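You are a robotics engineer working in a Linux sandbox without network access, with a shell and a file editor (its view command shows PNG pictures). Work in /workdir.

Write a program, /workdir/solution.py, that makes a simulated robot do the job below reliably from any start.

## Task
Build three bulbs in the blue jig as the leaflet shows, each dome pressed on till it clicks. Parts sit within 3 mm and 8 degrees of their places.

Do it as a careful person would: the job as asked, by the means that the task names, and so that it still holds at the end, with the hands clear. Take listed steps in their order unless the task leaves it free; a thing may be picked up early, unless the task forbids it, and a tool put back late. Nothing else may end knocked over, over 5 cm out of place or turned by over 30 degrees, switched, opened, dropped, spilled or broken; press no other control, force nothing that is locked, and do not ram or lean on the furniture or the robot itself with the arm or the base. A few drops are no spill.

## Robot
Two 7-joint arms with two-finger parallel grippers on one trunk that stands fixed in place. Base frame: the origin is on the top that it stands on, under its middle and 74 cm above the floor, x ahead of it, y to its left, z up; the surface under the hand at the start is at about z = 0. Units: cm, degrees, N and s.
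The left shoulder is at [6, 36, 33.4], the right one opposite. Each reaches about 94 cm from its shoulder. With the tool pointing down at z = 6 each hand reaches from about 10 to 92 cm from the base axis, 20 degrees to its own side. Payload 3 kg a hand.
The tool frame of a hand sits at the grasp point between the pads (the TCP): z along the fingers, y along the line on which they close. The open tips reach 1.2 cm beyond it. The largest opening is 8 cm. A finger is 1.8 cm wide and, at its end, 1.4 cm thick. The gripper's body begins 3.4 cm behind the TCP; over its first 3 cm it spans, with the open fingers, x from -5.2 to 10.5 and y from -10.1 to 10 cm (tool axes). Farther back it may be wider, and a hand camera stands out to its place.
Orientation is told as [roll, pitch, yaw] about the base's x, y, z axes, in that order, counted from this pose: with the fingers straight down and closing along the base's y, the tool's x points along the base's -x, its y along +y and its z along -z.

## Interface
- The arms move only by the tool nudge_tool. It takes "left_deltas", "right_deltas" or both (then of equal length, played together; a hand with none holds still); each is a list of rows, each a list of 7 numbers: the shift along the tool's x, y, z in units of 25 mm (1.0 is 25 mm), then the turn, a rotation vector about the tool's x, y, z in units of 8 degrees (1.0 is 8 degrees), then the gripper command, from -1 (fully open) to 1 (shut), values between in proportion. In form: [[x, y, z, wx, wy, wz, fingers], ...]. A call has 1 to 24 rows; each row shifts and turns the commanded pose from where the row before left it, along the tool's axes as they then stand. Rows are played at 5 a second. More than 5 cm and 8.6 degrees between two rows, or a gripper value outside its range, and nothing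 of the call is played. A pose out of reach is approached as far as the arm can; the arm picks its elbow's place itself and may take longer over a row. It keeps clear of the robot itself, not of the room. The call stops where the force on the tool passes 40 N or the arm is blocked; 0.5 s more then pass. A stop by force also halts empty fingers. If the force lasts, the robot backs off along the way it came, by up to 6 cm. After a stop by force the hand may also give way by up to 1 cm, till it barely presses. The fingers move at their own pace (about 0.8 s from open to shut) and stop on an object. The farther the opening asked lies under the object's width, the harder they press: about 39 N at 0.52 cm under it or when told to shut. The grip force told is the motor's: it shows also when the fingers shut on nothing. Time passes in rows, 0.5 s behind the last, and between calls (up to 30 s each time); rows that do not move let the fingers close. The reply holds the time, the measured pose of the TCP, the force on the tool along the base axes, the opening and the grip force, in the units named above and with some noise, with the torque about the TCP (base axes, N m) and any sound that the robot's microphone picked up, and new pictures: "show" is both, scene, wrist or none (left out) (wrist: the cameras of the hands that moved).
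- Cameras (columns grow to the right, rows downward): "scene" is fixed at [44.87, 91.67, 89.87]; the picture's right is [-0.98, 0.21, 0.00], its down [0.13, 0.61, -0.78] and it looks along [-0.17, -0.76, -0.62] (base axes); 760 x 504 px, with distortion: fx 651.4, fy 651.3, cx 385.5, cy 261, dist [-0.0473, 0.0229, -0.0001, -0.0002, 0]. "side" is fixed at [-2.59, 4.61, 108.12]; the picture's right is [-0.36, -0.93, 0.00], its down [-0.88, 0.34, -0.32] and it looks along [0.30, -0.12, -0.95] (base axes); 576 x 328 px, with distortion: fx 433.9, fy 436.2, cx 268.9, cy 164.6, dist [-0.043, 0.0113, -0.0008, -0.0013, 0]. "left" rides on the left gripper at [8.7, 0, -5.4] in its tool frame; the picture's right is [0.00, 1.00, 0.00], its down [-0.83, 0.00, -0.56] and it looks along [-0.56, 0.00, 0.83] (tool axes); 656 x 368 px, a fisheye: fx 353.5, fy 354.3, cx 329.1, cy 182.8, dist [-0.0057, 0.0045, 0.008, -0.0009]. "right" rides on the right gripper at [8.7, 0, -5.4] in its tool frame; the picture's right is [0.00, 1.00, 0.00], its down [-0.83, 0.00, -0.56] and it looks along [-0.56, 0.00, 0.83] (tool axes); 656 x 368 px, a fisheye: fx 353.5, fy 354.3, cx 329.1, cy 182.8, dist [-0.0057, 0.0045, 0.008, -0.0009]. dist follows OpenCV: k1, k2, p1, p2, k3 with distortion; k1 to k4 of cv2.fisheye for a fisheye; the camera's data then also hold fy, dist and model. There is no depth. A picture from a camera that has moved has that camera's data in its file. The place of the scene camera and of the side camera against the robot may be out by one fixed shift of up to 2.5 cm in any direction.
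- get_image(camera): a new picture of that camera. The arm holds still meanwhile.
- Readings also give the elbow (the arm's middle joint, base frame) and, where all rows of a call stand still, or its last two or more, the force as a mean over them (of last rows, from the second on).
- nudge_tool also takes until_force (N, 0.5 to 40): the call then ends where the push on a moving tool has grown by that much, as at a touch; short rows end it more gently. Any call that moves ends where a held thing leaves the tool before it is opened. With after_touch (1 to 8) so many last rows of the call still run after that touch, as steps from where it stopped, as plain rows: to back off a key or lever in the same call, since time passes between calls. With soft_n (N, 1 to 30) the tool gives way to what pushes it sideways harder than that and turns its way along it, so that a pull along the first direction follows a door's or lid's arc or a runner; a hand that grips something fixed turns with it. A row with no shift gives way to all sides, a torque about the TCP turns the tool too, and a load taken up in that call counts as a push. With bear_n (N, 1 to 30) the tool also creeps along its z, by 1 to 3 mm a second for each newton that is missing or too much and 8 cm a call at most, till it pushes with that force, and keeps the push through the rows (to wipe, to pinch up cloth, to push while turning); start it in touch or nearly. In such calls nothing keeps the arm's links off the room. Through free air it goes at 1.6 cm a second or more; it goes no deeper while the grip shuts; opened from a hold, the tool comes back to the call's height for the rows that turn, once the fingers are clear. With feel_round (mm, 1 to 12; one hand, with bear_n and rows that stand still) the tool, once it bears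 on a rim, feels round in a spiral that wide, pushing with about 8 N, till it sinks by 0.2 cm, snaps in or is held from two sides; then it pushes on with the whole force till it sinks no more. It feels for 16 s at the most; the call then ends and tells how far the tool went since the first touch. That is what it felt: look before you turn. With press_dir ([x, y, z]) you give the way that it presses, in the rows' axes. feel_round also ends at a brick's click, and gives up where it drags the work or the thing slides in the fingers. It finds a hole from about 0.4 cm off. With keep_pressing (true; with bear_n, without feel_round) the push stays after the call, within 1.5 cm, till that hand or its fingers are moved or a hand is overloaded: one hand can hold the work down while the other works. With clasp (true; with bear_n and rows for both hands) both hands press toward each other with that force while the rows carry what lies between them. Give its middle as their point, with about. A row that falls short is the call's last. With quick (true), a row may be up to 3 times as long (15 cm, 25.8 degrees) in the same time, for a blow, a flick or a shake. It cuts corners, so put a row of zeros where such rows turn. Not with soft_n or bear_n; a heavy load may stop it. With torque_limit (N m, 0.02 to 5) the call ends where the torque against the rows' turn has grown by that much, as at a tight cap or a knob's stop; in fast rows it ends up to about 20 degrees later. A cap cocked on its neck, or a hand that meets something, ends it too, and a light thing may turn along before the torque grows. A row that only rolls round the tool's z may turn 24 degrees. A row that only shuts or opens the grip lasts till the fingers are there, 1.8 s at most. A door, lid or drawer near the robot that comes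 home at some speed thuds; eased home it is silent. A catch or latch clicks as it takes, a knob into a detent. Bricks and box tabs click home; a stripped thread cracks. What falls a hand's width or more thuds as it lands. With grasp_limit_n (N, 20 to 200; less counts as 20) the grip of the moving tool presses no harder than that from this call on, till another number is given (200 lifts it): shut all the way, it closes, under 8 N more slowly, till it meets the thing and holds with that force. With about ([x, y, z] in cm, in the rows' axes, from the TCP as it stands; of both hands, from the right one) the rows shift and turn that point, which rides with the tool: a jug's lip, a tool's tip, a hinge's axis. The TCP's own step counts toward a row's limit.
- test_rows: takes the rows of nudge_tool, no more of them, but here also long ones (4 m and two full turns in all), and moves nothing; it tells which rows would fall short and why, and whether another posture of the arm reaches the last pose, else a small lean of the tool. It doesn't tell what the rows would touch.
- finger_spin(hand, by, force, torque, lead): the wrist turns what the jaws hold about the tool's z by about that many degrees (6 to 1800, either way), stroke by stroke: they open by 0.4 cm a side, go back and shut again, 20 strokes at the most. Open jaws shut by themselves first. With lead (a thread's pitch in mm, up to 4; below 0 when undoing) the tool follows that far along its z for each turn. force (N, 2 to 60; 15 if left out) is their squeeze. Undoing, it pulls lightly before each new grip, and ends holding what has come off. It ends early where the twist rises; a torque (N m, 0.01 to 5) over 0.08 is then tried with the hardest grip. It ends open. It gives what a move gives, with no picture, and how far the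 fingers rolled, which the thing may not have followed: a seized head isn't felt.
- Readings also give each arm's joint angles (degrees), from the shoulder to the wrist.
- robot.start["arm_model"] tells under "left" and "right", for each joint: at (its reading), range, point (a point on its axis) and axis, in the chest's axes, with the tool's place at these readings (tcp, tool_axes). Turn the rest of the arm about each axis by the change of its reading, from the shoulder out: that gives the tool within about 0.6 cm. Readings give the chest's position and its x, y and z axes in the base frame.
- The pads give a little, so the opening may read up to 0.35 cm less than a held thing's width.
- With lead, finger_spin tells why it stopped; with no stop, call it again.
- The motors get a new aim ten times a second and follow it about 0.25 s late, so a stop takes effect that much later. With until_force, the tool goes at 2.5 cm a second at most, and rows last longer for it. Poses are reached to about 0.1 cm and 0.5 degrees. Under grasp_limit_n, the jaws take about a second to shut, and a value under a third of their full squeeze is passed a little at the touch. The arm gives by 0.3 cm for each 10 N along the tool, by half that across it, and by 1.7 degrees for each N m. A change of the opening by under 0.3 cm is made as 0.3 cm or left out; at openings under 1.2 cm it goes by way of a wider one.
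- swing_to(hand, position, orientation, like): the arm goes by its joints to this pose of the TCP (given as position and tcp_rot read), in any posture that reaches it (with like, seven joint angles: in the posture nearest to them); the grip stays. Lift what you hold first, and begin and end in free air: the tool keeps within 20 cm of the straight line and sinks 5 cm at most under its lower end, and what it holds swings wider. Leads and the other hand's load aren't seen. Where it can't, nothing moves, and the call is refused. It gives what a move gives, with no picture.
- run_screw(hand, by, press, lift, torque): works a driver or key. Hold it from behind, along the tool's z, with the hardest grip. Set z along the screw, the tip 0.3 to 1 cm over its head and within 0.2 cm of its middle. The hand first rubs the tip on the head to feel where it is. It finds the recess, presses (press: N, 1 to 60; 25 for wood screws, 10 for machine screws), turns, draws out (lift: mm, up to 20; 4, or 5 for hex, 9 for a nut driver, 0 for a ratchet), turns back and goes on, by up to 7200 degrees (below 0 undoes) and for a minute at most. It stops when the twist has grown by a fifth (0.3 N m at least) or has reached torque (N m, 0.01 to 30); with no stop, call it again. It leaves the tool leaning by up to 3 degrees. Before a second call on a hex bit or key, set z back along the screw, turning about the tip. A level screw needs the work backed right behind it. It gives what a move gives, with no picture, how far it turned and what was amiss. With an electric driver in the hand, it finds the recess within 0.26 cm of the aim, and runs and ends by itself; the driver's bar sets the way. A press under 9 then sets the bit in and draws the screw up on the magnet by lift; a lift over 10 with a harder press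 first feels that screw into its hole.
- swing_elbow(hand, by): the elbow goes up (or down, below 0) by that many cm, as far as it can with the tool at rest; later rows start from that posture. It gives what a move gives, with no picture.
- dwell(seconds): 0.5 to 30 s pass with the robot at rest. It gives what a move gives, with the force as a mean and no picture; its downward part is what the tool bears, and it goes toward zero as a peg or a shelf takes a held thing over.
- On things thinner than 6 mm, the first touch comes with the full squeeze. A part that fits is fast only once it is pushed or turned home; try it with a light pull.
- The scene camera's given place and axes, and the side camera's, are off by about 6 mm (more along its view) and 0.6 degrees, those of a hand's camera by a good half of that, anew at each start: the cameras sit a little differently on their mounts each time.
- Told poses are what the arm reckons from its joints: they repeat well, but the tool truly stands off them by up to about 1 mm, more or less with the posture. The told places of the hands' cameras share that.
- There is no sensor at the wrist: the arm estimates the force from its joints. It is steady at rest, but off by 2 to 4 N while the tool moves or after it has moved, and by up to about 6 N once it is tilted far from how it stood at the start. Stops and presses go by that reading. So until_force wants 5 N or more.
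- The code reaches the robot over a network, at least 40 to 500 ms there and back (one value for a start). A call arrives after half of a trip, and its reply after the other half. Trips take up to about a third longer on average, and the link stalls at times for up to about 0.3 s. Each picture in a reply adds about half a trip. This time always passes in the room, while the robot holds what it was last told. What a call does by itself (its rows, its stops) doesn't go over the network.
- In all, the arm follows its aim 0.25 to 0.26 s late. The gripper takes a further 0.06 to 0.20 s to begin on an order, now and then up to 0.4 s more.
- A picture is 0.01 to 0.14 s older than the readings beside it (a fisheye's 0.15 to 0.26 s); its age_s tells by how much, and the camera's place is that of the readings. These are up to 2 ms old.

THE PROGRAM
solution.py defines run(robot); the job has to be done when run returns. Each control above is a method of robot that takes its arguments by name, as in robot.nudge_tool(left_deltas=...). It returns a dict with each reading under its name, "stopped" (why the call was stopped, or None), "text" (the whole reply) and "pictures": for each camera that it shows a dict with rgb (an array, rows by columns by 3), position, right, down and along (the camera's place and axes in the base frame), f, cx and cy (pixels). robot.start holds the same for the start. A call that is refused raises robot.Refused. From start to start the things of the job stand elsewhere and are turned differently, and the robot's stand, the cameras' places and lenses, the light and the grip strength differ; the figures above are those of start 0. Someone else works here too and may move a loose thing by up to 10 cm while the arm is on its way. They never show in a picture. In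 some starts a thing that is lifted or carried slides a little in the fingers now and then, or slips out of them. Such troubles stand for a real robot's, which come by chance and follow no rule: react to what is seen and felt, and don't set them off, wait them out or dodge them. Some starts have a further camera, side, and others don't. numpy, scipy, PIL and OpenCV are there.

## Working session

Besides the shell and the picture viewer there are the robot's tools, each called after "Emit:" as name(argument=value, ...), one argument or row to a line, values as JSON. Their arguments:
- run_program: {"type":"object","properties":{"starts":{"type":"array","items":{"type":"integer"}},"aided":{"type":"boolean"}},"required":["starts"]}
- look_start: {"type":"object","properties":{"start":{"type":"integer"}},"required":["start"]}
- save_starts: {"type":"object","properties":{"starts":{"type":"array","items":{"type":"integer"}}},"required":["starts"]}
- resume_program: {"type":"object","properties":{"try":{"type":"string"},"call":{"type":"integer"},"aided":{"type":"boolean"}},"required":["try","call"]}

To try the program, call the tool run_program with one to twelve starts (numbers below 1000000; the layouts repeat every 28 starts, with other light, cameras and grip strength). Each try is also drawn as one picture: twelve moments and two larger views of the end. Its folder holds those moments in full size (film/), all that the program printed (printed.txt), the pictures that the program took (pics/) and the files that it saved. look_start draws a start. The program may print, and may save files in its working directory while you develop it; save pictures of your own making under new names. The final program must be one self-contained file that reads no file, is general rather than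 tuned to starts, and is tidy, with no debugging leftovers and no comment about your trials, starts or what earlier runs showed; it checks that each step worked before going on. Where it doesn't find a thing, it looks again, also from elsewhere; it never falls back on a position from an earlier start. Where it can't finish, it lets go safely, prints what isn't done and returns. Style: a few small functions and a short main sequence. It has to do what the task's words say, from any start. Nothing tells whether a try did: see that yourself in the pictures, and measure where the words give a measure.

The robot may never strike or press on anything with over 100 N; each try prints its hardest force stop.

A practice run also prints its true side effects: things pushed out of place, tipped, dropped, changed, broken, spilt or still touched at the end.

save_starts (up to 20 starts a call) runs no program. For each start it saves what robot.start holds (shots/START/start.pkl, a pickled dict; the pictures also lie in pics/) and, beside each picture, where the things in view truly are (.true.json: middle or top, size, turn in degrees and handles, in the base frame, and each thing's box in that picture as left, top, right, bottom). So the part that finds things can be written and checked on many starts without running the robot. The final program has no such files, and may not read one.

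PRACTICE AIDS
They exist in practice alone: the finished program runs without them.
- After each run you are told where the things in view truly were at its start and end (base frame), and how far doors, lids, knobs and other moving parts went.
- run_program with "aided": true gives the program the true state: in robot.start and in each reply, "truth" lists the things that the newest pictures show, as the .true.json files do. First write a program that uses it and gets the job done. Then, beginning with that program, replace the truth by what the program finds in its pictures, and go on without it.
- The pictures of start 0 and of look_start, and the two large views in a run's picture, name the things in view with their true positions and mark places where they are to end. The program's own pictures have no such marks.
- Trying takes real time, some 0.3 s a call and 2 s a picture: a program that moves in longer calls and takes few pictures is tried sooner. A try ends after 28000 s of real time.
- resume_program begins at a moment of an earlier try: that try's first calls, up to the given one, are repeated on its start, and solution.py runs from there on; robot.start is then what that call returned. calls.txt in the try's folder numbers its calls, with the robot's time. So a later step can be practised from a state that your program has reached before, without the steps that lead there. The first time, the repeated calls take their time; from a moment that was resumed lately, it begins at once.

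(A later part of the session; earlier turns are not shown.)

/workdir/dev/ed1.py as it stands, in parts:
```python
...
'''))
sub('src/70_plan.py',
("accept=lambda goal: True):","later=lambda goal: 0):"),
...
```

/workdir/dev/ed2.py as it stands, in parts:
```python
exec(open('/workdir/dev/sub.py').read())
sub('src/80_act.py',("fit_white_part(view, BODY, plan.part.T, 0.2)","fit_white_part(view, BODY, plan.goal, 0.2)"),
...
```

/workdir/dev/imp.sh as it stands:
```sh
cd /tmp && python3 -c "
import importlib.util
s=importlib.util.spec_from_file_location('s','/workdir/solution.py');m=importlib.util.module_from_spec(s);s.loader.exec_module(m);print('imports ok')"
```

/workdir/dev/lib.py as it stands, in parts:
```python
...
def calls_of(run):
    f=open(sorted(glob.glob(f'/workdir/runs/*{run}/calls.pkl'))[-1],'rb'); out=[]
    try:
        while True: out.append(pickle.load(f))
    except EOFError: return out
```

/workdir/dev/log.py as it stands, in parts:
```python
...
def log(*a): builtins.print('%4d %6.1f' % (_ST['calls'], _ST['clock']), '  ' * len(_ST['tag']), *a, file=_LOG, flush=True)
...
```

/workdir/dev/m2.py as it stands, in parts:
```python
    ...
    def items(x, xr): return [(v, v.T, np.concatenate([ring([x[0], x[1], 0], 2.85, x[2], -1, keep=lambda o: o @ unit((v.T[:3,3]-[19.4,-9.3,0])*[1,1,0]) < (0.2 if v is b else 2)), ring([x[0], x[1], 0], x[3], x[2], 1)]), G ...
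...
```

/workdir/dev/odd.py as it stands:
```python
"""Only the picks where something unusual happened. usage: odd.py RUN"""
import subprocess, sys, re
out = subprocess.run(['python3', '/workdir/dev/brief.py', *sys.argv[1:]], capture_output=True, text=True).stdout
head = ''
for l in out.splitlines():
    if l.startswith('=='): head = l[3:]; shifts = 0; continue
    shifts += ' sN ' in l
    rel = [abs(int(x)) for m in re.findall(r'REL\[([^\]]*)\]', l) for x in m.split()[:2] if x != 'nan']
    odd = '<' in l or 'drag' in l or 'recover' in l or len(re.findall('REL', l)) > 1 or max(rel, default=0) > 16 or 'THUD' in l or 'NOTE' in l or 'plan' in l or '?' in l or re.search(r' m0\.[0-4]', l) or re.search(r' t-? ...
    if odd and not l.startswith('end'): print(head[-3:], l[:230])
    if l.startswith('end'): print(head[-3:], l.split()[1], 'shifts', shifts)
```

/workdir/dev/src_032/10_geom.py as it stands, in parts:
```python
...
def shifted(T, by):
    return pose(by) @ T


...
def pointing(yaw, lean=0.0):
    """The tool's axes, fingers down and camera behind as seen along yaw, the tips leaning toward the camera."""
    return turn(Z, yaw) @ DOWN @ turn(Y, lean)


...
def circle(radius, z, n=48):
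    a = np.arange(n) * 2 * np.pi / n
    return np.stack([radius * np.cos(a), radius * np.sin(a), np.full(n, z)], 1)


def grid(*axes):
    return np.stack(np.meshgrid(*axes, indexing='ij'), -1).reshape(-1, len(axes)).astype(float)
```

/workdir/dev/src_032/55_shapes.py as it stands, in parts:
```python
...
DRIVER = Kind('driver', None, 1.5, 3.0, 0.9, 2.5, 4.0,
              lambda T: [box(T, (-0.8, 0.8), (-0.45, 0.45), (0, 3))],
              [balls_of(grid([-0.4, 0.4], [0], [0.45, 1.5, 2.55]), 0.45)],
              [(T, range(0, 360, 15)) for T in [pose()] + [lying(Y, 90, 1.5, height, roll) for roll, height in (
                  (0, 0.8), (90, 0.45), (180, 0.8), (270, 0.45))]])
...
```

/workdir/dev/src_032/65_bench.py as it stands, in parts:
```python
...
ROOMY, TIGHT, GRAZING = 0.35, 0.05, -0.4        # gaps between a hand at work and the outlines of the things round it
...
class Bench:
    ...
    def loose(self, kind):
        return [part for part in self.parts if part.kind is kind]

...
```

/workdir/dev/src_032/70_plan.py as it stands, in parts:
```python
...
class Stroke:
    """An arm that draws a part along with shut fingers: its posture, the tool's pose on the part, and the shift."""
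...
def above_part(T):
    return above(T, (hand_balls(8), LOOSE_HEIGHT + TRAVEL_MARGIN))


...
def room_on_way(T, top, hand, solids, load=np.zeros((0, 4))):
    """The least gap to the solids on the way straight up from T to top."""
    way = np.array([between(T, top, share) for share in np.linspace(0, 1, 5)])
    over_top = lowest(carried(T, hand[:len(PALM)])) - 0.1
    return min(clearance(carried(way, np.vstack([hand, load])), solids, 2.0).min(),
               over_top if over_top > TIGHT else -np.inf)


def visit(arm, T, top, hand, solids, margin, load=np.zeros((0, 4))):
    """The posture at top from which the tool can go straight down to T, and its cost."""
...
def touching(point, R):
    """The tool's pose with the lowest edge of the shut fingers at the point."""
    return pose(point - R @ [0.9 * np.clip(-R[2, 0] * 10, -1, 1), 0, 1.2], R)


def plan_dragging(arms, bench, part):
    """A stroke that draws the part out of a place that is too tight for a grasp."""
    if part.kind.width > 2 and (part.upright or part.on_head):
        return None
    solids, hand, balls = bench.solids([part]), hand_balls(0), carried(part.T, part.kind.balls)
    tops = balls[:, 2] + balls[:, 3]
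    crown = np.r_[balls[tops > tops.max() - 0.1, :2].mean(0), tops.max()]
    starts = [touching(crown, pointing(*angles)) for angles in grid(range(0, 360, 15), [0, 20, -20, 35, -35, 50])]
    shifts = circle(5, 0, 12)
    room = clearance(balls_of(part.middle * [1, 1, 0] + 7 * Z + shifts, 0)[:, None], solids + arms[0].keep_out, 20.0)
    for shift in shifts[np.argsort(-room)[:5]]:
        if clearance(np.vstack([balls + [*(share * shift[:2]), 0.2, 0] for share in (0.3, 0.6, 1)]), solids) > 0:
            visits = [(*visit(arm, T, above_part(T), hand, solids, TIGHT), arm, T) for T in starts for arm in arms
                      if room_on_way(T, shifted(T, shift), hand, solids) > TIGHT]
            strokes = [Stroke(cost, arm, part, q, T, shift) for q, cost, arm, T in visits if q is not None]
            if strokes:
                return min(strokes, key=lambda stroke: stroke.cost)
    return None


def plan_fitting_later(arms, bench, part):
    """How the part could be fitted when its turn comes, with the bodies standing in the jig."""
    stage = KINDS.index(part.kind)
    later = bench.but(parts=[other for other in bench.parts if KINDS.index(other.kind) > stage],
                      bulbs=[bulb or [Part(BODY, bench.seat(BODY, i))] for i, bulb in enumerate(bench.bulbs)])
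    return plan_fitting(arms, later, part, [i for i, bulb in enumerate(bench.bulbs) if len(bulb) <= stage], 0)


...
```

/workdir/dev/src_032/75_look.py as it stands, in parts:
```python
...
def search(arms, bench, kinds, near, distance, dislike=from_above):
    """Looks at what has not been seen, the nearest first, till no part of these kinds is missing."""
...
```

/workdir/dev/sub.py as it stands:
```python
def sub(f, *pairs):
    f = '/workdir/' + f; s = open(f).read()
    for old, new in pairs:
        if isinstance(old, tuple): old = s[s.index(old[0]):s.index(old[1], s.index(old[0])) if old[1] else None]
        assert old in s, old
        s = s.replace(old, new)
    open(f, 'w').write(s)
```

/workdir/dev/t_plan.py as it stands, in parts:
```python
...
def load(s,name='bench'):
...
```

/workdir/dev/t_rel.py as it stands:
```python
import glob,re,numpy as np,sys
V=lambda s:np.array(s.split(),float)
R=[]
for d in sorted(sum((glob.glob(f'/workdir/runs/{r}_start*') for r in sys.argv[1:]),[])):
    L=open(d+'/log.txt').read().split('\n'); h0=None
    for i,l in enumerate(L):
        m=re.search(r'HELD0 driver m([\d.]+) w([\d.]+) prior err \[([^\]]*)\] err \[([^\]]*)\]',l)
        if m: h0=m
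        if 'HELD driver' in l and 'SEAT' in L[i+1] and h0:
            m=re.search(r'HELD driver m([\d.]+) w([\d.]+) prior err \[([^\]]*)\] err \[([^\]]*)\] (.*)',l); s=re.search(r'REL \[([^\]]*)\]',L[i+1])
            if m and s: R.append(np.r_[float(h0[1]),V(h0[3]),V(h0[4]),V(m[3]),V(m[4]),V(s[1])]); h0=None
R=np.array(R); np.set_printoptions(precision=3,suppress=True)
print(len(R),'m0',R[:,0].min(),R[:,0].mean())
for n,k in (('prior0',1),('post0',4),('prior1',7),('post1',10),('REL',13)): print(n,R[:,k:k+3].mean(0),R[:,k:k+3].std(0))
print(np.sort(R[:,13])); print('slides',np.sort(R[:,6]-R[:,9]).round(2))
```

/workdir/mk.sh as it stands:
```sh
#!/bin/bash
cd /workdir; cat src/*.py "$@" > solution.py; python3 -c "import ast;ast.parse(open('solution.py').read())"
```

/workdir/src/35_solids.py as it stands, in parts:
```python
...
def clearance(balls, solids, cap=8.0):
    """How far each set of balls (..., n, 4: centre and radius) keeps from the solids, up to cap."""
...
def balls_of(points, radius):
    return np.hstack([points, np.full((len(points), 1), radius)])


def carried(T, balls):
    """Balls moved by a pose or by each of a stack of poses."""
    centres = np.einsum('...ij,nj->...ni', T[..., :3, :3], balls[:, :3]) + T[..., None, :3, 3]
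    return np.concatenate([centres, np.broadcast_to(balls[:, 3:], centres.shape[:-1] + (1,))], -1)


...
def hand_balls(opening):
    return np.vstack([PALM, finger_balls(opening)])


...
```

```bash
cd /workdir; cat > /tmp/e.py <<'EOF'
exec(open('/workdir/dev/sub.py').read())
sub('src/70_plan.py',(("def plan_dragging(","def plan_fitting_later"),'''def plan_dragging(arms, bench, part):
    """A stroke that draws the part out of a place that is too tight for a grasp: by its middle, or by its end."""
    if part.kind.width > 2 and (part.upright or part.on_head):
        return None
    solids, hand, balls = bench.solids([part]), hand_balls(0), carried(part.T, part.kind.balls)
    tops = balls[:, :3] + balls[:, 3:] * Z
    tops = tops[tops[:, 2] > tops[:, 2].max() - 0.1]
    shifts = circle(5, 0, 12)
    room = clearance(balls_of(part.middle * [1, 1, 0] + 7 * Z + shifts, 0)[:, None], solids + arms[0].keep_out, 20.0)
    for by_end, shift in product((False, True), shifts[np.argsort(-room)[:5]]):
        if clearance(np.vstack([balls + [*(share * shift[:2]), 0.2, 0] for share in (0.3, 0.6, 1)]), solids) > 0:
            point = tops[(tops @ shift).argmax()] if by_end else tops.mean(0)
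            starts = [touching(point, pointing(*way)) for way in grid(range(0, 360, 15), [0, 20, -20, 35, -35, 50, 55])]
            visits = [(*visit(arm, T, above_part(T), hand, solids, TIGHT), arm, T) for T in starts for arm in arms
                      if room_on_way(T, shifted(T, shift), hand, solids) > TIGHT]
            strokes = [Stroke(cost, arm, part, q, T, shift) for q, cost, arm, T in visits if q is not None]
            if strokes:
                return min(strokes, key=lambda stroke: stroke.cost)
    return None


'''))
EOF
python3 /tmp/e.py; cat > /tmp/q.py <<'EOF'
__name__='x'
exec(open('/workdir/dev/t_plan.py').read())
arms,b,d=load(288,'last'); L,R=arms
part=b.loose(DRIVER)[0]; t=time.time()
s=plan_dragging(arms,b,part); print(s and (s.arm.name,s.cost,s.shift,s.start.round(2),s.posture),time.time()-t)
EOF
python3 /tmp/q.py; awk 'length>120 {print FILENAME": "FNR}' src/*.py; cat dev/t_drop.py | head -40
```

```text
('left', np.float64(6.580129756261353), array([2.5 , 4.33, 0.  ]), array([[ -0.41,  -0.71,  -0.58,  13.18],
       [ -0.41,   0.71,  -0.58, -25.82],
       [  0.82,   0.  ,  -0.57,   2.33],
       [  0.  ,   0.  ,   0.  ,   1.  ]]), array([ 12.79,  64.85,  63.94, 126.25,   4.47,   3.48,  90.64])) 5.969992399215698
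"""every slip-out: kind, height, and how the thing came to rest"""
import pickle,glob,sys,numpy as np
from collections import Counter
n=0; C=Counter()
for run in sorted(glob.glob('/workdir/runs/0[2-9]*')):
    if run[14:17] in ('027','020','025') or (len(sys.argv)>1 and run[14:17] not in sys.argv[1:]): continue
    try: f=open(run+'/calls.pkl','rb')
    except Exception: continue
    calls=[]
    while True:
        try: calls.append(pickle.load(f))
        except Exception: break
    n+=1
    def th(r):
        t=r.get('truth'); return (t['things'] if isinstance(t,dict) else t) or []
    for i,(c,a,r) in enumerate(calls):
        if 'left the' in str(r.get('stopped')):
            arm=a.get('hand') or ('left' if 'left_deltas' in a else 'right'); p=np.array(r[arm+'_position'])
            before={t['name']+str(np.round(t['centre'])) for k in range(0,i) for t in th(calls[k][2])}
            new=[]
            for k in range(i+1,min(i+60,len(calls))):
                for t in th(calls[k][2]):
                    key=t['name']+str(np.round(t['centre']))
                    if key not in before and not new and np.linalg.norm(np.array(t['centre'])-p)<45 and t['name'][:4] in('bulb','diod','opal'): new.append((t['name'][5:],t['centre'],t.get('tilt')))
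            print(run[14:],i,c[:5],'z%.0f'%p[2],p[:2].round(),new)
print(n,'runs')
```

```bash
cd /workdir; ./mk.sh dev/log.py && bash dev/imp.sh; rm -rf dev/src_036; cp -r src dev/src_036
```

```text
imports ok
```

Emit:
run_program(
  starts=[309,310,311,312,314,315,318,322,325,327,328,334],
  aided=true,
)

```text
start 309: the program ran to its end; ended at 784 s after 444 calls; force stops 0; side effects: none; picture: runs/036_start309/film.png
truly, at the start (base frame, cm): bulb body middle [18.4, 4.2, 3.4], turned -85.0 degrees; bulb driver middle [46.6, -21.0, 1.5], turned 167.0 degrees; diode plate middle [40.2, -25.3, 0.7], turned -142.0 degrees; bulb body middle [42.6, 3.5, 3.4], turned -177.0 degrees; bulb driver middle [9.1, 14.7, 1.5], turned -56.0 degrees; diode plate middle [20.0, -54.0, 0.7], turned -141.0 degrees; bulb body middle [26.6, 21.5, 3.4], turned 66.0 degrees; bulb driver middle [28.0, 6.6, 2.1], turned 98.0 degrees; diode plate middle [19.1, -32.5, 0.7], turned -147.0 degrees; opal dome middle [15.4, -23.4, 2.1], turned 173.0 degrees; opal dome middle [41.5, -41.4, 2.1], turned -128.0 degrees; opal dome middle [30.9, -41.4, 2.1], turned 59.0 degrees; leaflet middle [60.1, -16.6, 13.3], turned -86.0 degrees; scrap tray middle [32.2, 36.0, 1.5], turned -90.0 degrees
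truly, at the end (base frame, cm): bulb body middle [29.2, -14.2, 4.6], turned -88.0 degrees; bulb driver middle [29.2, -23.0, 5.5], turned -89.0 degrees; diode plate middle [29.2, -14.2, 7.8], turned -48.0 degrees; bulb body middle [29.2, -23.0, 4.6], turned 90.0 degrees; bulb driver middle [29.2, -31.9, 5.5], turned -91.0 degrees; diode plate middle [29.2, -31.9, 7.8], turned -81.0 degrees; bulb body middle [29.2, -31.8, 4.6], turned 89.0 degrees; bulb driver middle [29.2, -14.2, 5.5], turned -88.0 degrees; diode plate middle [29.2, -23.0, 7.8], turned -176.0 degrees; opal dome middle [29.2, -14.2, 9.4], turned -125.0 degrees; opal dome middle [29.2, -23.0, 9.4], turned -37.0 degrees; opal dome middle [29.2, -31.8, 9.4], turned 58.0 degrees

start 310: the program ran to its end; ended at 870 s after 491 calls; force stops 0; side effects: none; picture: runs/036_start310/film.png
truly, at the start (base frame, cm): bulb body middle [50.8, 42.7, 3.4], turned -103.0 degrees; bulb driver middle [32.4, 30.1, 2.1], turned 158.0 degrees; diode plate middle [43.4, 5.6, 0.7], turned 179.0 degrees; bulb body middle [50.4, 30.8, 3.4], turned -31.0 degrees; bulb driver middle [42.1, 38.6, 1.5], turned 39.0 degrees; diode plate middle [12.4, 1.2, 0.7], turned 20.0 degrees; bulb body middle [13.4, 24.8, 3.4], turned 113.0 degrees; bulb driver middle [41.7, 53.8, 1.5], turned 53.0 degrees; diode plate middle [2.4, -23.8, 0.7], turned 141.0 degrees; opal dome middle [38.9, -4.0, 2.1], turned -25.0 degrees; opal dome middle [21.4, -9.4, 2.1], turned 52.0 degrees; opal dome middle [28.6, -26.1, 2.1], turned -102.0 degrees; scrap tray middle [32.2, 66.0, 1.5], turned -90.0 degrees; leaflet middle [59.9, 2.4, 13.3], turned -93.0 degrees
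truly, at the end (base frame, cm): bulb body middle [29.2, 7.0, 4.6], turned -89.0 degrees; bulb driver middle [29.1, 15.8, 5.5], turned -90.0 degrees; diode plate middle [29.2, 7.1, 7.8], turned -149.0 degrees; bulb body middle [29.2, -1.8, 4.6], turned -89.0 degrees; bulb driver middle [29.2, -1.8, 5.5], turned -89.0 degrees; diode plate middle [29.1, 15.9, 7.8], turned -100.0 degrees; bulb body middle [29.2, 15.8, 4.6], turned 90.0 degrees; bulb driver middle [29.2, 7.0, 5.5], turned -89.0 degrees; diode plate middle [29.2, -1.8, 7.8], turned 147.0 degrees; opal dome middle [29.2, 7.0, 9.4], turned 7.0 degrees; opal dome middle [29.2, -1.8, 9.4], turned 83.0 degrees; opal dome middle [29.2, 15.8, 9.4], turned -72.0 degrees

start 311: the program ran to its end; ended at 699 s after 431 calls; force stops 0; side effects: none; picture: runs/036_start311/film.png
truly, at the start (base frame, cm): bulb body middle [28.5, 25.9, 4.0], turned 14.0 degrees; bulb driver middle [26.9, 40.4, 1.5], turned 130.0 degrees; diode plate middle [23.2, 3.9, 0.7], turned -101.0 degrees; bulb body middle [12.9, 0.5, 3.4], turned 83.0 degrees; bulb driver middle [41.3, 7.8, 1.5], turned 111.0 degrees; diode plate middle [14.8, -10.5, 0.7], turned -103.0 degrees; bulb body middle [46.4, 23.8, 3.4], turned -1.0 degrees; bulb driver middle [40.5, 33.7, 1.5], turned -28.0 degrees; diode plate middle [44.9, -17.3, 0.7], turned 164.0 degrees; opal dome middle [27.0, -22.8, 2.1], turned 172.0 degrees; opal dome middle [23.9, -49.5, 2.1], turned -53.0 degrees; opal dome middle [17.4, -23.4, 2.1], turned 172.0 degrees; leaflet middle [62.2, -12.6, 13.3], turned -90.0 degrees; scrap tray middle [32.2, 56.0, 1.5], turned -90.0 degrees; leaflet middle [60.1, 83.0, 13.3], turned -90.0 degrees
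truly, at the end (base frame, cm): bulb body middle [29.2, 5.8, 4.6], turned 90.0 degrees; diode plate middle [29.2, 5.7, 7.8], turned -161.0 degrees; bulb body middle [29.2, -11.8, 4.6], turned 89.0 degrees; diode plate middle [29.1, -11.8, 7.8], turned -103.0 degrees; bulb body middle [29.2, -3.0, 4.6], turned -89.0 degrees; diode plate middle [29.3, -3.0, 7.8], turned 165.0 degrees; opal dome middle [29.2, -11.8, 9.4], turned 171.0 degrees; opal dome middle [29.2, 5.8, 9.4], turned 7.0 degrees; opal dome middle [29.2, -3.0, 9.4], turned -157.0 degrees

start 312: the program ran to its end; ended at 830 s after 470 calls; force stops 0; side effects: none; picture: runs/036_start312/film.png
truly, at the start (base frame, cm): bulb body middle [39.4, -4.5, 3.4], turned 85.0 degrees; bulb driver middle [28.4, 24.3, 2.1], turned 84.0 degrees; diode plate middle [21.1, -38.9, 0.7], turned 30.0 degrees; bulb body middle [22.6, 9.9, 4.0], turned -180.0 degrees; bulb driver middle [16.3, 4.3, 1.5], turned 129.0 degrees; diode plate middle [39.2, -58.5, 0.7], turned 56.0 degrees; bulb body middle [16.0, -9.3, 3.4], turned -91.0 degrees; bulb driver middle [33.1, -5.1, 1.5], turned 110.0 degrees; diode plate middle [30.6, -46.3, 0.7], turned -91.0 degrees; opal dome middle [40.2, -22.1, 2.1], turned -43.0 degrees; opal dome middle [6.9, -16.5, 2.1], turned -79.0 degrees; opal dome middle [39.9, -37.2, 2.1], turned -161.0 degrees; leaflet middle [56.1, -0.2, 13.3], turned -90.0 degrees
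truly, at the end (base frame, cm): bulb body middle [29.2, -13.0, 4.6], turned 87.0 degrees; bulb driver middle [29.2, -13.0, 5.5], turned -94.0 degrees; diode plate middle [29.1, -4.2, 7.8], turned -31.0 degrees; bulb body middle [29.2, -21.8, 4.6], turned 89.0 degrees; bulb driver middle [29.2, -4.2, 5.5], turned -91.0 degrees; diode plate middle [29.3, -13.0, 7.8], turned 143.0 degrees; bulb body middle [29.2, -4.2, 4.6], turned -91.0 degrees; bulb driver middle [29.2, -21.7, 5.5], turned -90.0 degrees; diode plate middle [29.2, -21.8, 7.8], turned -31.0 degrees; opal dome middle [29.2, -13.0, 9.4], turned -73.0 degrees; opal dome middle [29.2, -4.2, 9.4], turned -19.0 degrees; opal dome middle [29.2, -21.8, 9.4], turned -112.0 degrees

start 314: the program ran to its end; ended at 848 s after 511 calls; force stops 0; side effects: none; picture: runs/036_start314/film.png
truly, at the start (base frame, cm): bulb body middle [34.7, -24.6, 4.0], turned -144.0 degrees; bulb driver middle [21.9, -15.8, 2.1], turned 125.0 degrees; diode plate middle [17.1, -82.9, 0.7], turned -119.0 degrees; bulb body middle [12.7, -22.3, 3.4], turned 27.0 degrees; bulb driver middle [35.3, -46.5, 1.5], turned 53.0 degrees; diode plate middle [28.2, -76.5, 0.7], turned -6.0 degrees; bulb body middle [42.5, -41.5, 3.4], turned 72.0 degrees; bulb driver middle [34.8, -35.3, 1.5], turned 122.0 degrees; diode plate middle [35.6, -61.5, 0.7], turned -163.0 degrees; opal dome middle [17.7, -67.1, 2.1], turned -142.0 degrees; opal dome middle [45.7, -82.4, 2.1], turned 3.0 degrees; opal dome middle [33.5, -90.7, 2.1], turned 75.0 degrees; leaflet middle [61.1, -30.9, 13.3], turned -92.0 degrees; scrap tray middle [32.2, 16.0, 1.5], turned -90.0 degrees
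truly, at the end (base frame, cm): bulb body middle [29.2, -43.0, 4.6], turned 90.0 degrees; bulb driver middle [29.2, -34.2, 5.5], turned -90.0 degrees; diode plate middle [29.3, -51.8, 7.8], turned -87.0 degrees; bulb body middle [29.2, -51.8, 4.6], turned 91.0 degrees; bulb driver middle [29.2, -43.0, 5.5], turned -90.0 degrees; diode plate middle [29.2, -34.2, 7.8], turned 54.0 degrees; bulb body middle [29.2, -34.2, 4.6], turned 90.0 degrees; bulb driver middle [29.2, -51.7, 5.5], turned -89.0 degrees; diode plate middle [29.2, -43.0, 7.8], turned -162.0 degrees; opal dome middle [29.2, -43.0, 9.4], turned -112.0 degrees; opal dome middle [29.2, -51.8, 9.4], turned -26.0 degrees; opal dome middle [29.2, -34.2, 9.4], turned 105.0 degrees

start 315: the program ran to its end; ended at 895 s after 503 calls; force stops 0; side effects: none; picture: runs/036_start315/film.png
truly, at the start (base frame, cm): bulb body middle [23.7, 14.7, 3.4], turned -107.0 degrees; bulb driver middle [42.9, 47.9, 1.5], turned -132.0 degrees; diode plate middle [35.4, -14.6, 0.7], turned 128.0 degrees; bulb body middle [36.6, 17.9, 3.4], turned 59.0 degrees; bulb driver middle [37.3, 9.4, 1.5], turned 29.0 degrees; diode plate middle [24.5, -25.4, 0.7], turned 106.0 degrees; bulb body middle [14.7, 25.2, 3.4], turned -92.0 degrees; bulb driver middle [45.2, 35.9, 1.5], turned 89.0 degrees; diode plate middle [12.3, 1.4, 0.7], turned 116.0 degrees; opal dome middle [22.6, -37.9, 2.1], turned -84.0 degrees; opal dome middle [42.9, -33.1, 2.1], turned -142.0 degrees; opal dome middle [37.8, -1.6, 2.1], turned -107.0 degrees; leaflet middle [58.2, -3.2, 13.3], turned -100.0 degrees
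truly, at the end (base frame, cm): bulb body middle [29.2, 7.0, 4.6], turned -89.0 degrees; bulb driver middle [29.2, 15.8, 5.5], turned -90.0 degrees; diode plate middle [29.2, 7.0, 7.8], turned 156.0 degrees; bulb body middle [29.2, 15.8, 4.6], turned 90.0 degrees; bulb driver middle [29.2, -1.8, 5.5], turned -91.0 degrees; diode plate middle [29.2, 15.8, 7.8], turned 165.0 degrees; bulb body middle [29.2, -1.8, 4.6], turned -90.0 degrees; bulb driver middle [29.2, 7.0, 5.5], turned -90.0 degrees; diode plate middle [29.2, -1.7, 7.8], turned 84.0 degrees; opal dome middle [29.2, -1.8, 9.4], turned -24.0 degrees; opal dome middle [29.2, 15.8, 9.4], turned -52.0 degrees; opal dome middle [29.2, 7.0, 9.4], turned -166.0 degrees

start 318: the program ran to its end; ended at 657 s after 434 calls; force stops 0; side effects: none; picture: runs/036_start318/film.png
truly, at the start (base frame, cm): bulb body middle [17.5, -10.2, 3.4], turned 3.0 degrees; bulb driver middle [43.6, 5.7, 1.5], turned 56.0 degrees; diode plate middle [22.8, -19.0, 0.7], turned -47.0 degrees; bulb body middle [27.0, 21.1, 4.0], turned -87.0 degrees; bulb driver middle [32.7, 21.7, 2.1], turned -117.0 degrees; diode plate middle [12.4, -18.3, 0.7], turned 171.0 degrees; bulb body middle [49.6, 16.2, 3.4], turned 165.0 degrees; bulb driver middle [17.9, -4.0, 1.5], turned 155.0 degrees; diode plate middle [16.4, -43.7, 0.7], turned 109.0 degrees; opal dome middle [3.7, -20.5, 2.1], turned 165.0 degrees; opal dome middle [39.5, -26.5, 2.1], turned -164.0 degrees; opal dome middle [45.1, -42.0, 2.1], turned 44.0 degrees; leaflet middle [58.9, -13.2, 13.3], turned -90.0 degrees
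truly, at the end (base frame, cm): bulb body middle [29.2, -13.0, 4.6], turned 89.0 degrees; diode plate middle [29.2, -13.1, 7.8], turned -78.0 degrees; bulb body middle [29.2, -4.2, 4.6], turned -90.0 degrees; bulb driver middle [29.2, -21.8, 5.5], turned -90.0 degrees; diode plate middle [29.2, -4.2, 7.8], turned -159.0 degrees; bulb body middle [29.2, -21.8, 4.6], turned 90.0 degrees; diode plate middle [29.3, -21.8, 7.8], turned -131.0 degrees; opal dome middle [29.2, -4.2, 9.4], turned -135.0 degrees; opal dome middle [29.2, -13.0, 9.4], turned -165.0 degrees; opal dome middle [29.2, -21.8, 9.4], turned 134.0 degrees

start 322: the program ran to its end; ended at 864 s after 520 calls; force stops 0; side effects: none; picture: runs/036_start322/film.png
truly, at the start (base frame, cm): bulb body middle [13.6, 10.5, 3.4], turned -155.0 degrees; bulb driver middle [35.2, 44.0, 1.5], turned -71.0 degrees; diode plate middle [11.7, 2.0, 0.7], turned -97.0 degrees; bulb body middle [26.7, 34.7, 4.0], turned 171.0 degrees; bulb driver middle [40.1, -8.0, 1.5], turned 145.0 degrees; diode plate middle [34.9, -20.9, 0.7], turned -27.0 degrees; bulb body middle [37.5, 17.7, 3.4], turned 179.0 degrees; bulb driver middle [39.9, -0.9, 1.5], turned -178.0 degrees; diode plate middle [16.0, -19.3, 0.7], turned 93.0 degrees; opal dome middle [7.4, -19.8, 2.1], turned -169.0 degrees; opal dome middle [9.9, -9.0, 2.1], turned -91.0 degrees; opal dome middle [33.4, -7.8, 2.1], turned 144.0 degrees; leaflet middle [54.2, 3.7, 13.3], turned -91.0 degrees; scrap tray middle [27.2, 61.0, 1.5], turned -90.0 degrees
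truly, at the end (base frame, cm): bulb body middle [24.2, 10.8, 4.6], turned -90.0 degrees; bulb driver middle [24.2, -6.7, 5.5], turned -90.0 degrees; diode plate middle [24.2, 10.7, 7.8], turned 117.0 degrees; bulb body middle [24.2, 2.0, 4.6], turned 90.0 degrees; bulb driver middle [24.2, 2.0, 5.5], turned -92.0 degrees; diode plate middle [24.2, -6.8, 7.8], turned -57.0 degrees; bulb body middle [24.2, -6.8, 4.6], turned 90.0 degrees; diode plate middle [24.1, 2.0, 7.8], turned -146.0 degrees; opal dome middle [24.2, 10.8, 9.4], turned -138.0 degrees; opal dome middle [24.2, 2.0, 9.4], turned -123.0 degrees; opal dome middle [24.2, -6.8, 9.4], turned 144.0 degrees; frosted lens middle [24.2, 88.0, 11.2], turned -90.0 degrees

start 325: the program ran to its end; ended at 1216 s after 667 calls; force stops 0; side effects: none; picture: runs/036_start325/film.png
truly, at the start (base frame, cm): bulb body middle [12.8, -1.1, 3.4], turned -117.0 degrees; bulb driver middle [16.7, 7.4, 1.5], turned 8.0 degrees; diode plate middle [12.6, -17.9, 0.7], turned 159.0 degrees; bulb body middle [34.3, 31.2, 2.0], turned 26.0 degrees; bulb driver middle [10.9, 14.1, 1.5], turned 10.0 degrees; diode plate middle [16.2, -9.8, 0.7], turned 167.0 degrees; bulb body middle [38.8, -2.3, 3.4], turned -133.0 degrees; bulb driver middle [13.4, 10.0, 1.5], turned -10.0 degrees; diode plate middle [19.0, -48.0, 0.7], turned -129.0 degrees; opal dome middle [39.0, -18.4, 2.1], turned -38.0 degrees; opal dome middle [38.9, -40.0, 2.1], turned 93.0 degrees; opal dome middle [52.2, -49.3, 2.1], turned 179.0 degrees; leaflet middle [61.5, -8.7, 13.3], turned -91.0 degrees
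truly, at the end (base frame, cm): bulb body middle [29.2, -21.8, 4.6], turned 89.0 degrees; diode plate middle [29.2, -4.2, 7.8], turned -170.0 degrees; bulb body middle [29.2, -4.2, 4.6], turned -90.0 degrees; diode plate middle [29.2, -13.0, 7.8], turned 166.0 degrees; bulb body middle [29.2, -13.0, 4.6], turned -91.0 degrees; diode plate middle [29.2, -21.8, 7.8], turned -131.0 degrees; opal dome middle [29.2, -13.0, 9.4], turned 51.0 degrees; opal dome middle [29.2, -4.2, 9.4], turned -176.0 degrees; opal dome middle [29.2, -21.8, 9.4], turned -91.0 degrees

start 327: the program ran to its end; ended at 906 s after 477 calls; force stops 0; side effects: none; picture: runs/036_start327/film.png
truly, at the start (base frame, cm): bulb body middle [3.7, -15.8, 3.4], turned 148.0 degrees; bulb driver middle [33.0, 1.7, 1.5], turned -175.0 degrees; diode plate middle [48.4, -71.1, 0.7], turned 179.0 degrees; bulb body middle [9.8, -2.7, 3.4], turned -65.0 degrees; bulb driver middle [41.4, -15.3, 1.5], turned -84.0 degrees; diode plate middle [22.7, -61.0, 0.7], turned -131.0 degrees; bulb body middle [26.2, -28.3, 3.4], turned 116.0 degrees; bulb driver middle [43.5, -36.9, 1.5], turned -107.0 degrees; diode plate middle [20.5, -78.6, 0.7], turned 115.0 degrees; opal dome middle [41.9, -48.9, 2.1], turned 101.0 degrees; opal dome middle [36.5, -79.1, 2.1], turned 112.0 degrees; opal dome middle [35.8, -63.3, 2.1], turned 49.0 degrees; scrap tray middle [32.2, 16.0, 1.5], turned -90.0 degrees; leaflet middle [58.2, -32.5, 13.3], turned -93.0 degrees
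truly, at the end (base frame, cm): bulb body middle [29.2, -34.2, 4.6], turned 90.0 degrees; bulb driver middle [29.2, -51.8, 5.5], turned -90.0 degrees; diode plate middle [29.2, -43.0, 7.8], turned 178.0 degrees; bulb body middle [29.2, -51.8, 4.6], turned -90.0 degrees; bulb body middle [29.2, -43.0, 4.6], turned 89.0 degrees; bulb driver middle [29.2, -34.1, 5.5], turned -91.0 degrees; diode plate middle [29.2, -51.8, 7.8], turned 145.0 degrees; opal dome middle [29.2, -51.8, 9.4], turned 101.0 degrees; opal dome middle [29.2, -43.0, 9.4], turned 81.0 degrees; opal dome middle [29.2, -34.2, 9.4], turned 48.0 degrees

start 328: the program ran to its end; ended at 876 s after 452 calls; force stops 0; side effects: none; picture: runs/036_start328/film.png
truly, at the start (base frame, cm): bulb body middle [21.9, 19.1, 3.4], turned 178.0 degrees; bulb driver middle [37.8, 7.6, 1.5], turned 46.0 degrees; diode plate middle [30.0, -49.9, 0.7], turned 4.0 degrees; bulb body middle [39.4, -27.6, 3.4], turned -104.0 degrees; bulb driver middle [39.4, -5.6, 1.5], turned 89.0 degrees; diode plate middle [18.1, -28.7, 0.7], turned -106.0 degrees; bulb body middle [15.4, 5.7, 3.4], turned -112.0 degrees; bulb driver middle [24.4, 1.4, 2.1], turned -107.0 degrees; diode plate middle [26.6, -72.3, 0.7], turned -180.0 degrees; opal dome middle [14.6, -16.8, 2.1], turned -165.0 degrees; opal dome middle [44.5, -50.5, 2.1], turned 110.0 degrees; opal dome middle [3.5, -63.3, 2.1], turned 73.0 degrees; leaflet middle [60.4, -10.5, 13.3], turned -85.0 degrees
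truly, at the end (base frame, cm): bulb body middle [29.2, -31.8, 4.6], turned 89.0 degrees; bulb driver middle [29.3, -31.8, 5.5], turned -91.0 degrees; diode plate middle [29.2, -23.0, 7.8], turned 63.0 degrees; bulb body middle [29.2, -14.2, 4.6], turned -92.0 degrees; diode plate middle [29.2, -31.9, 7.8], turned 102.0 degrees; bulb body middle [29.2, -23.0, 4.6], turned -91.0 degrees; diode plate middle [29.2, -14.2, 7.8], turned -32.0 degrees; opal dome middle [29.2, -14.2, 9.4], turned -137.0 degrees; opal dome middle [29.2, -31.8, 9.4], turned 170.0 degrees; opal dome middle [29.2, -23.0, 9.4], turned -108.0 degrees

start 334: the program ran to its end; ended at 693 s after 439 calls; force stops 0; side effects: none; picture: runs/036_start334/film.png
truly, at the start (base frame, cm): bulb body middle [25.2, 14.7, 4.0], turned -139.0 degrees; bulb driver middle [25.4, 36.5, 2.1], turned 29.0 degrees; diode plate middle [11.9, -21.7, 0.7], turned -49.0 degrees; bulb body middle [45.6, 35.5, 3.4], turned 104.0 degrees; bulb driver middle [31.2, 24.8, 2.1], turned -107.0 degrees; diode plate middle [48.0, -36.4, 0.7], turned 168.0 degrees; bulb body middle [14.9, 6.4, 3.4], turned -133.0 degrees; bulb driver middle [18.0, 29.1, 1.5], turned -149.0 degrees; diode plate middle [24.7, -35.2, 0.7], turned -79.0 degrees; opal dome middle [19.1, -10.4, 2.1], turned 85.0 degrees; opal dome middle [36.4, -1.7, 2.1], turned 129.0 degrees; opal dome middle [37.8, -16.6, 2.1], turned 58.0 degrees; leaflet middle [54.1, -8.2, 13.3], turned -92.0 degrees; scrap tray middle [32.2, 56.0, 1.5], turned -90.0 degrees
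truly, at the end (base frame, cm): bulb body middle [29.2, -3.0, 4.6], turned -91.0 degrees; bulb driver middle [29.2, -11.8, 5.5], turned -90.0 degrees; diode plate middle [29.2, -11.8, 7.8], turned -17.0 degrees; bulb body middle [29.2, -11.8, 4.6], turned 90.0 degrees; bulb driver middle [29.2, 5.8, 5.5], turned -90.0 degrees; diode plate middle [29.3, 5.8, 7.8], turned -161.0 degrees; bulb body middle [29.2, 5.8, 4.6], turned -91.0 degrees; diode plate middle [29.2, -3.0, 7.8], turned -19.0 degrees; opal dome middle [29.2, -11.8, 9.4], turned 25.0 degrees; opal dome middle [29.2, 5.8, 9.4], turned 159.0 degrees; opal dome middle [29.2, -3.0, 9.4], turned -33.0 degrees
```

```bash
cd /workdir; python3 dev/odd.py 036 | cut -c1-180; python3 - <<'EOF'
import glob,re,numpy as np
t=[];m=[]
for f in glob.glob('/workdir/runs/03[56]*/log.txt'):
    for l in open(f):
        g=re.search(r'INBODY.*axis \[([^\]]*)\] m([\d.]+) TRUE \[[^\]]*\] (\S+)',l)
        if g: t.append(round(np.degrees(np.arccos(float(g[1].split()[2]))))); m.append(float(g[2])); 
        elif 'INBODY' in l or 'stroke_up' in l: print(f[14:26],l[:150])
print(len(t),np.bincount(t),min(m))
EOF
python3 dev/t_rel.py 036 | tail -4
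```

```text
309 784.2s shifts 1
310 85 l body (51,43) s1 c1.0 m0.84 REL[6 -4 -5] !1.18 t1 <the body is gone> recover search
310 356 l plate (3,-24) sN c15.8 R m0.11 !1.67
310 869.9s shifts 4
311 225 l driver (27,40) s1 c5.8 RRR m0.91 REL[19 -2 -8] !z8.14 p-0.06
311 699.0s shifts 1
312 64 l driver (33,-5) sN c5.4 REFIT-NO <the driver isn't where it was> recover search
312 427 r dome (40,-37) s2 c8.5 <the fingers have missed the dome> recover search <the dome is gone> recover search
312 830.2s shifts 3
314 145 r body (35,-25) s1 c7.5 m0.90 REL[2 6 -13] !2.70 m0.89 REL[0 -1 -11] !1.11 t0 t27
314 847.9s shifts 2
315 296 r plate (12,1) s1 c4.6 <the fingers have missed the plate> recover search <the plate is gone> recover search
315 452 l dome (23,-38) sN c8.6 m0.44 !0.01
315 895.2s shifts 4
318 656.5s shifts 1
322 108 l body (37,18) s2 c2.1 m0.78 REL[4 -6 -2] !1.19 t-1 t-9
322 291 l plate (16,-19) s2 c4.2 <the fingers have missed the plate> recover search <the plate is gone> recover search
322 356 l dome (34,-8) sN c5.9 m0.79 !0.07 drag !z2.83
322 863.7s shifts 4
325 65 l body (39,-2) s1 c0.7 !3.81 LEFT THE <the left hand didn't get to its place> recover search t48
325 104 l body (13,-1) s0 c3.6 !13.19 THUD LEFT THE recover search
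325 189 l body (46,33) s0 c0.7 m0.89 REL[8 -2 -12] !1.20 t1 <the driver can't be made out>
325 227 l body (23,3) sN c10.2 !8.47 LEFT THE <the left hand didn't get to its place> recover search
325 245 r body (16,5) sN c18.2 m0.47
325 290 l body (44,9) s2 c0.9 !3.77 LEFT THE <the left hand didn't get to its place> recover search
325 306 l body (44,9) sN c11.8 REFIT-NO <the body isn't where it was> recover search
325 314 r body (44,9) sN c11.7 m0.39 !0.80
325 1215.8s shifts 10
327 905.8s shifts 1
328 63 l plate (18,-29) sN c9.6 <the fingers have missed the plate> recover search <the plate is gone> recover search t78
328 875.8s shifts 2
334 693.4s shifts 2
71 [69  0  0  0  0  0  0  0  2] 0.81Traceback (most recent call last):
  File "/workdir/dev/t_rel.py", line 13, in <module>
    print(len(R),'m0',R[:,0].min(),R[:,0].mean())
                      ~^^^^^
IndexError: too many indices for array: array is 1-dimensional, but 2 were indexed
```

```bash
cd /workdir; python3 - <<'EOF'
import glob,re,numpy as np,collections
S=collections.defaultdict(list);N=collections.Counter()
for f in sorted(glob.glob('/workdir/runs/0[23]*/log.txt')):
    first=False
    for l in open(f):
        if ' pick  <' in l: first=True
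        g=re.search(r'HELD (\w+) m([\d.]+) w([\d.]+) prior err \[([^\]]*)\]',l)
        if g and first:
            first=False; e=np.array(g[4].split(),float); N[g[1]]+=1
            if np.isfinite(e).all() and np.linalg.norm(e)>(0.33 if g[1]=='driver' else 0.4): S[g[1]].append('%s:%s'%(f[23:26].strip('/'),np.round(e,1).tolist()))
print(N)
for k,v in S.items(): print(k,len(v),' '.join(v).replace(', ',',').replace('-0.0','0').replace('0.0','0')[:1500])
EOF
grep -n "left the" -B3 runs/036_start325/trace.txt | cut -c1-150 | head -5; awk '$1>=70 && $1<=75 || $1>=110 && $1<=116' runs/036_start325/trace.txt | cut -c1-160; python3 - <<'EOF'
exec(open('/workdir/dev/lib.py').read())
for run in ('036_start325','036_start309','034_start269','036_start318'):
    cs=calls_of(run); print(run,[ (r['left_finger_force'],r['left_width']) for c,a,r in cs if a.get('grasp_limit_n') and 'left_deltas' in a and a['left_deltas'][0][6]==1 and r['left_width']>5][:5])
EOF
```

```text
Counter({'driver': 577, 'body': 525, 'plate': 333, 'dome': 329})
body 13 109:[-0.3,0.1,-1.5] 118:[-0.1,-0.1,-1.0] 128:[0.1,0,0.4] 128:[0.1,-0.1,0.5] 128:[0,-0.1,0.6] 128:[0.1,0,0.5] 141:[-0.1,0.1,-0.5] 169:[0,-0.1,-0.9] 229:[-0.8,0.1,-1.2] 229:[0.4,0,0] 213:[-0.2,0,-0.6] 224:[-0.1,0,-0.7] 293:[0,0,-1.7]
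driver 10 117:[-0.3,0,0.8] 124:[-0.2,0,-0.4] 128:[0.4,0,0.1] 168:[-0.5,-0.1,-0.2] 173:[-0.2,0,0.7] 201:[-0.3,0,0.7] 186:[1.0,-0.1,-0.4] 189:[-0.1,0,-0.4] 214:[-0.3,0,-0.2] 229:[-0.3,0,0.7]
plate 5 132:[0,0,-0.5] 139:[0,0,-0.5] 160:[0.3,-0.1,-0.5] 167:[0,-0.1,-0.5] 169:[0.1,-0.1,-0.5]
  70  133.8 pick l nudge n1 g7.80  T[38.71 -2.43 10.16][   0.3    0.2 -102.9] w8.00 F [-0. -0. -2.]   
  71  136.1 pick l nudge n4 g7.80 until=8 T[38.74 -2.45  6.26][   0.3    0.2 -103. ] w8.00 F [-0. -0. -2.]   
  72  138.3 pick l nudge n1 g0.00 grasp=25 T[38.74 -2.47  6.29][   0.3    0.1 -103. ] w5.67 F [-0. -1. -1.]   
  73  139.6 pick l nudge n3 g0.00  T[38.69 -2.39 10.16][   0.3    0.1 -102.9] w4.38 F [-1. -1. -2.]  stopped in row 3 ( 
  74  141.3 recover l dwell  T[38.66 -2.4  10.15][   0.3    0.1 -102.9] w0.00 F [-1. -1. -2.]   
  75  142.4 recover l nudge n2 g0.00  T[38.61 -2.33 13.1 ][   0.3    0.1 -102.9] w0.00 F [-1. -0. -2.]   
 110  195.9 pick l nudge n4 g7.80 until=8 T[12.72 -1.28  6.44][  1.8  17.9 -11.9] w7.75 F [ 0. -0.  1.]   
 111  197.6 pick l nudge n1 g0.00 grasp=25 T[12.73 -1.27  6.44][  1.8  17.9 -11.9] w5.68 F [-0. -1.  1.]   
 112  198.9 pick l nudge n3 g0.00  T[12.78 -1.23 10.23][  1.8  17.9 -11.9] w5.68 F [-1. -1. -1.]   
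 113  200.6  l swing off2 T[22.16 -1.45 19.74][  1.3  18.  -11.8] w3.69 F [-2. -0.  0.] [ 75.  -6. -13. 146.  16.  52.  39.] stopped (left hand thud
 114  202.3 recover l dwell  T[22.17 -1.46 19.78][  1.3  18.  -11.8] w0.00 F [-1. -0.  0.]   
 115  204.5 search l swing off1 T[22.19 -5.43 28.23][ 20.4  29.5 -66.7] w0.00 F [-2.  1. -1.] [ 55.   7.  15. 116.  -1.  92.   1.]  
 116  205.7 search l dwell  T[22.2  -5.42 28.23][ 20.4  29.6 -66.5] w0.00 F [-2.  0. -1.]   
036_start325 [(20.4, 5.67), (22.9, 5.65), (23.9, 5.68), (23.2, 5.67), (21.1, 5.68)]
036_start309 [(24.9, 5.7), (25.0, 5.67), (23.7, 5.54)]
034_start269 [(22.8, 5.64), (23.0, 5.64), (23.0, 5.68), (22.4, 5.68), (23.0, 5.64)]
036_start318 [(21.1, 5.67), (23.0, 5.67), (19.6, 5.58), (20.3, 5.58)]
```

```bash
cd /workdir; f(){ awk -v a=$2 -v b=$3 '$1>=a && $1<=b' runs/036_start$1/log.txt | grep -v " search\| recover" | sed 's/  */ /g; s/other.*//' | cut -c1-170; echo; }; f 312 427 436; f 315 296 304; f 310 356 378; f 322 370 400
```

```text
 427 754.4 pic 62 r T[ 44.12 -37.4 12.85][ 0.6 34.4 -2.1]
 427 754.4 pick <plan right <dome [ 39.94 -37.27 0.01] yaw-0 tilt0.0 m1.00 d22> cost8.5 sock2 goal[ 29.21 -21.78 7.35] g[0. 0. 0.]>
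 431 760.2 pic 63 r T[ 39.91 -37.3 10.16][ 0.2 0.1 -0.2]
 431 760.2 REFIT dome True moved [ 0.04 -0.02 0.01] err [ 0.08 -0.09 -0.04] tilt 0.0/0 yaw -0/-161.0
 435 770.5 STUCK the fingers have missed the dome
 436 772.4 inspect <dome [ 39.98 -37.29 0.01] yaw-0 tilt0.0 m1.00 d22>

 296 532.2 pic 49 r T[14.98 4.69 11.92][-15.2 32.1 48.7]
 296 532.2 pick <plan right <plate [12.34 1.46 0.02] yaw0 tilt0.0 m1.00 d21> cost4.6 sock1 goal[29.11 7.17 7.1 ] g[ 28. -0. 178.]>
 301 541.5 pic 50 r T[12.51 1.51 10.32][ -27.8 0.3 -177.8]
 301 541.5 REFIT plate True moved [ 0.05 -0.05 -0.03] err [ 0.09 0. -0.01] tilt 0.0/0 yaw 0/116.0

 356 622.4 pic 56 l T[ 4.57 -20.42 12. ][-16.8 31.5 54.6]
 356 622.4 pick <plan left <plate [ 2.53 -23.78 0.02] yaw0 tilt0.0 m1.00 d21> cost15.8 sockNone goal[ 38.34 -16.99 0. ] g[ -29. -22. -102.]>
 361 642.7 pic 57 l T[ 2.62 -23.47 10.3 ][ -29.1 -22.6 -102. ]
 361 642.7 REFIT plate True moved [-0.04 0.01 -0.03] err [ 0.09 0.04 -0.01] tilt 0.0/0 yaw -0/141.0
 365 652.5 set_down <plan left <plate [ 2.49 -23.76 -0.01] yaw-0 tilt0.0 m1.00 d21> cost15.8 sockNone goal[ 38.34 -16.99 0. ] g[ -29. -22. -102.]>
 365 652.5 REFUSED swing_to left from T[ 2.58 -23.38 10.31][ -29.2 -22.7 -101.8] [ 46.2 38.1 37.3 120.9 -101.5 5.1 66.9] to [ 12.51 -23.4 20.3 ] [ 16.39 30.48 60.16 131.5
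 370 659.9 pic 58 l T[ 38.44 -16.68 8.79][ -29.3 -22.7 -101.8]
 370 659.9 HELD plate m0.11 w1.08 prior err [-0.14 -0.02 0.12] err [-0.14 -0.02 0.12] tilt 0.2/50 yaw 0/153.0
 372 664.4 ! row 6 F by as much [ 38.46 -16.69 3.58] w 1.08 foot 1.67
 374 667.2 inspect <plate [ 38.34 -16.99 0. ] yaw0 tilt0.0 m1.00 dinf>
 378 673.4 pic 59 l T[ 40.49 -20.49 12.05][ 17.4 31. -56.9]
 378 673.4 pick <plan left <plate [ 38.86 -15.85 0.01] yaw-0 tilt0.0 m1.00 d21> cost1.2 sock2 goal[29.41 -1.78 7.1 ] g[ 0. -0. -45.]>

 370 616.7 ! row 7 F by as much [37.31 -6.16 1.66] w 5.54 foot 0.07
 372 619.4 inspect <plate [ 12.61 -26.19 -0.01] yaw0 tilt0.0 m1.00 d24>
 376 632.6 pic 57 l T[ 19.05 -25.48 10.84][-2.2 46.4 5.6]
 376 632.6 drag <stroke left <plate [ 12.59 -26.22 -0.01] yaw0 tilt0.0 m1.00 d21> T[ 12.82 -25.81 2.82][-28.7 49.7 55.2] [0. 5. 0.]>
 382 654.6 ! row 5 F by as much [ 12.84 -25.84 2.83] w 0.0 
 385 661.2 inspect <plate [ 12.53 -21.2 -0.01] yaw0 tilt0.0 m1.00 d21>
 388 665.0 pic 58 l T[ 16.6 -20.74 12. ][-2. 34.6 6.6]
 388 665.0 pick <plan left <plate [ 12.59 -24.18 -0.01] yaw0 tilt0.0 m1.00 d22> cost8.5 sockNone goal[ 41.34 -28.04 0. ] g[ -26. -15. -118.]>
 392 673.0 pic 59 l T[ 12.71 -23.94 10.28][ -26.2 -15.2 -117.8]
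 392 673.0 REFIT plate True moved [-0.05 -0.02 -0.01] err [ 0.13 0. -0.02] tilt 0.0/0 yaw -0/94.0
 396 681.2 set_down <plan left <plate [ 12.53 -24.2 -0.02] yaw-0 tilt0.0 m1.00 d22> cost8.5 sockNone goal[ 41.34 -28.04 0. ] g[ -26. -15. -118.]>
 400 685.7 pic 60 l T[ 41.24 -27.84 8.8 ][-12.9 -22.6 -59.4]
 400 685.7 HELD plate m0.83 w1.09 prior err [-0.02 0.04 0. ] err [-0.12 0.13 0.03] tilt 0.2/0 yaw 60/154.0
```

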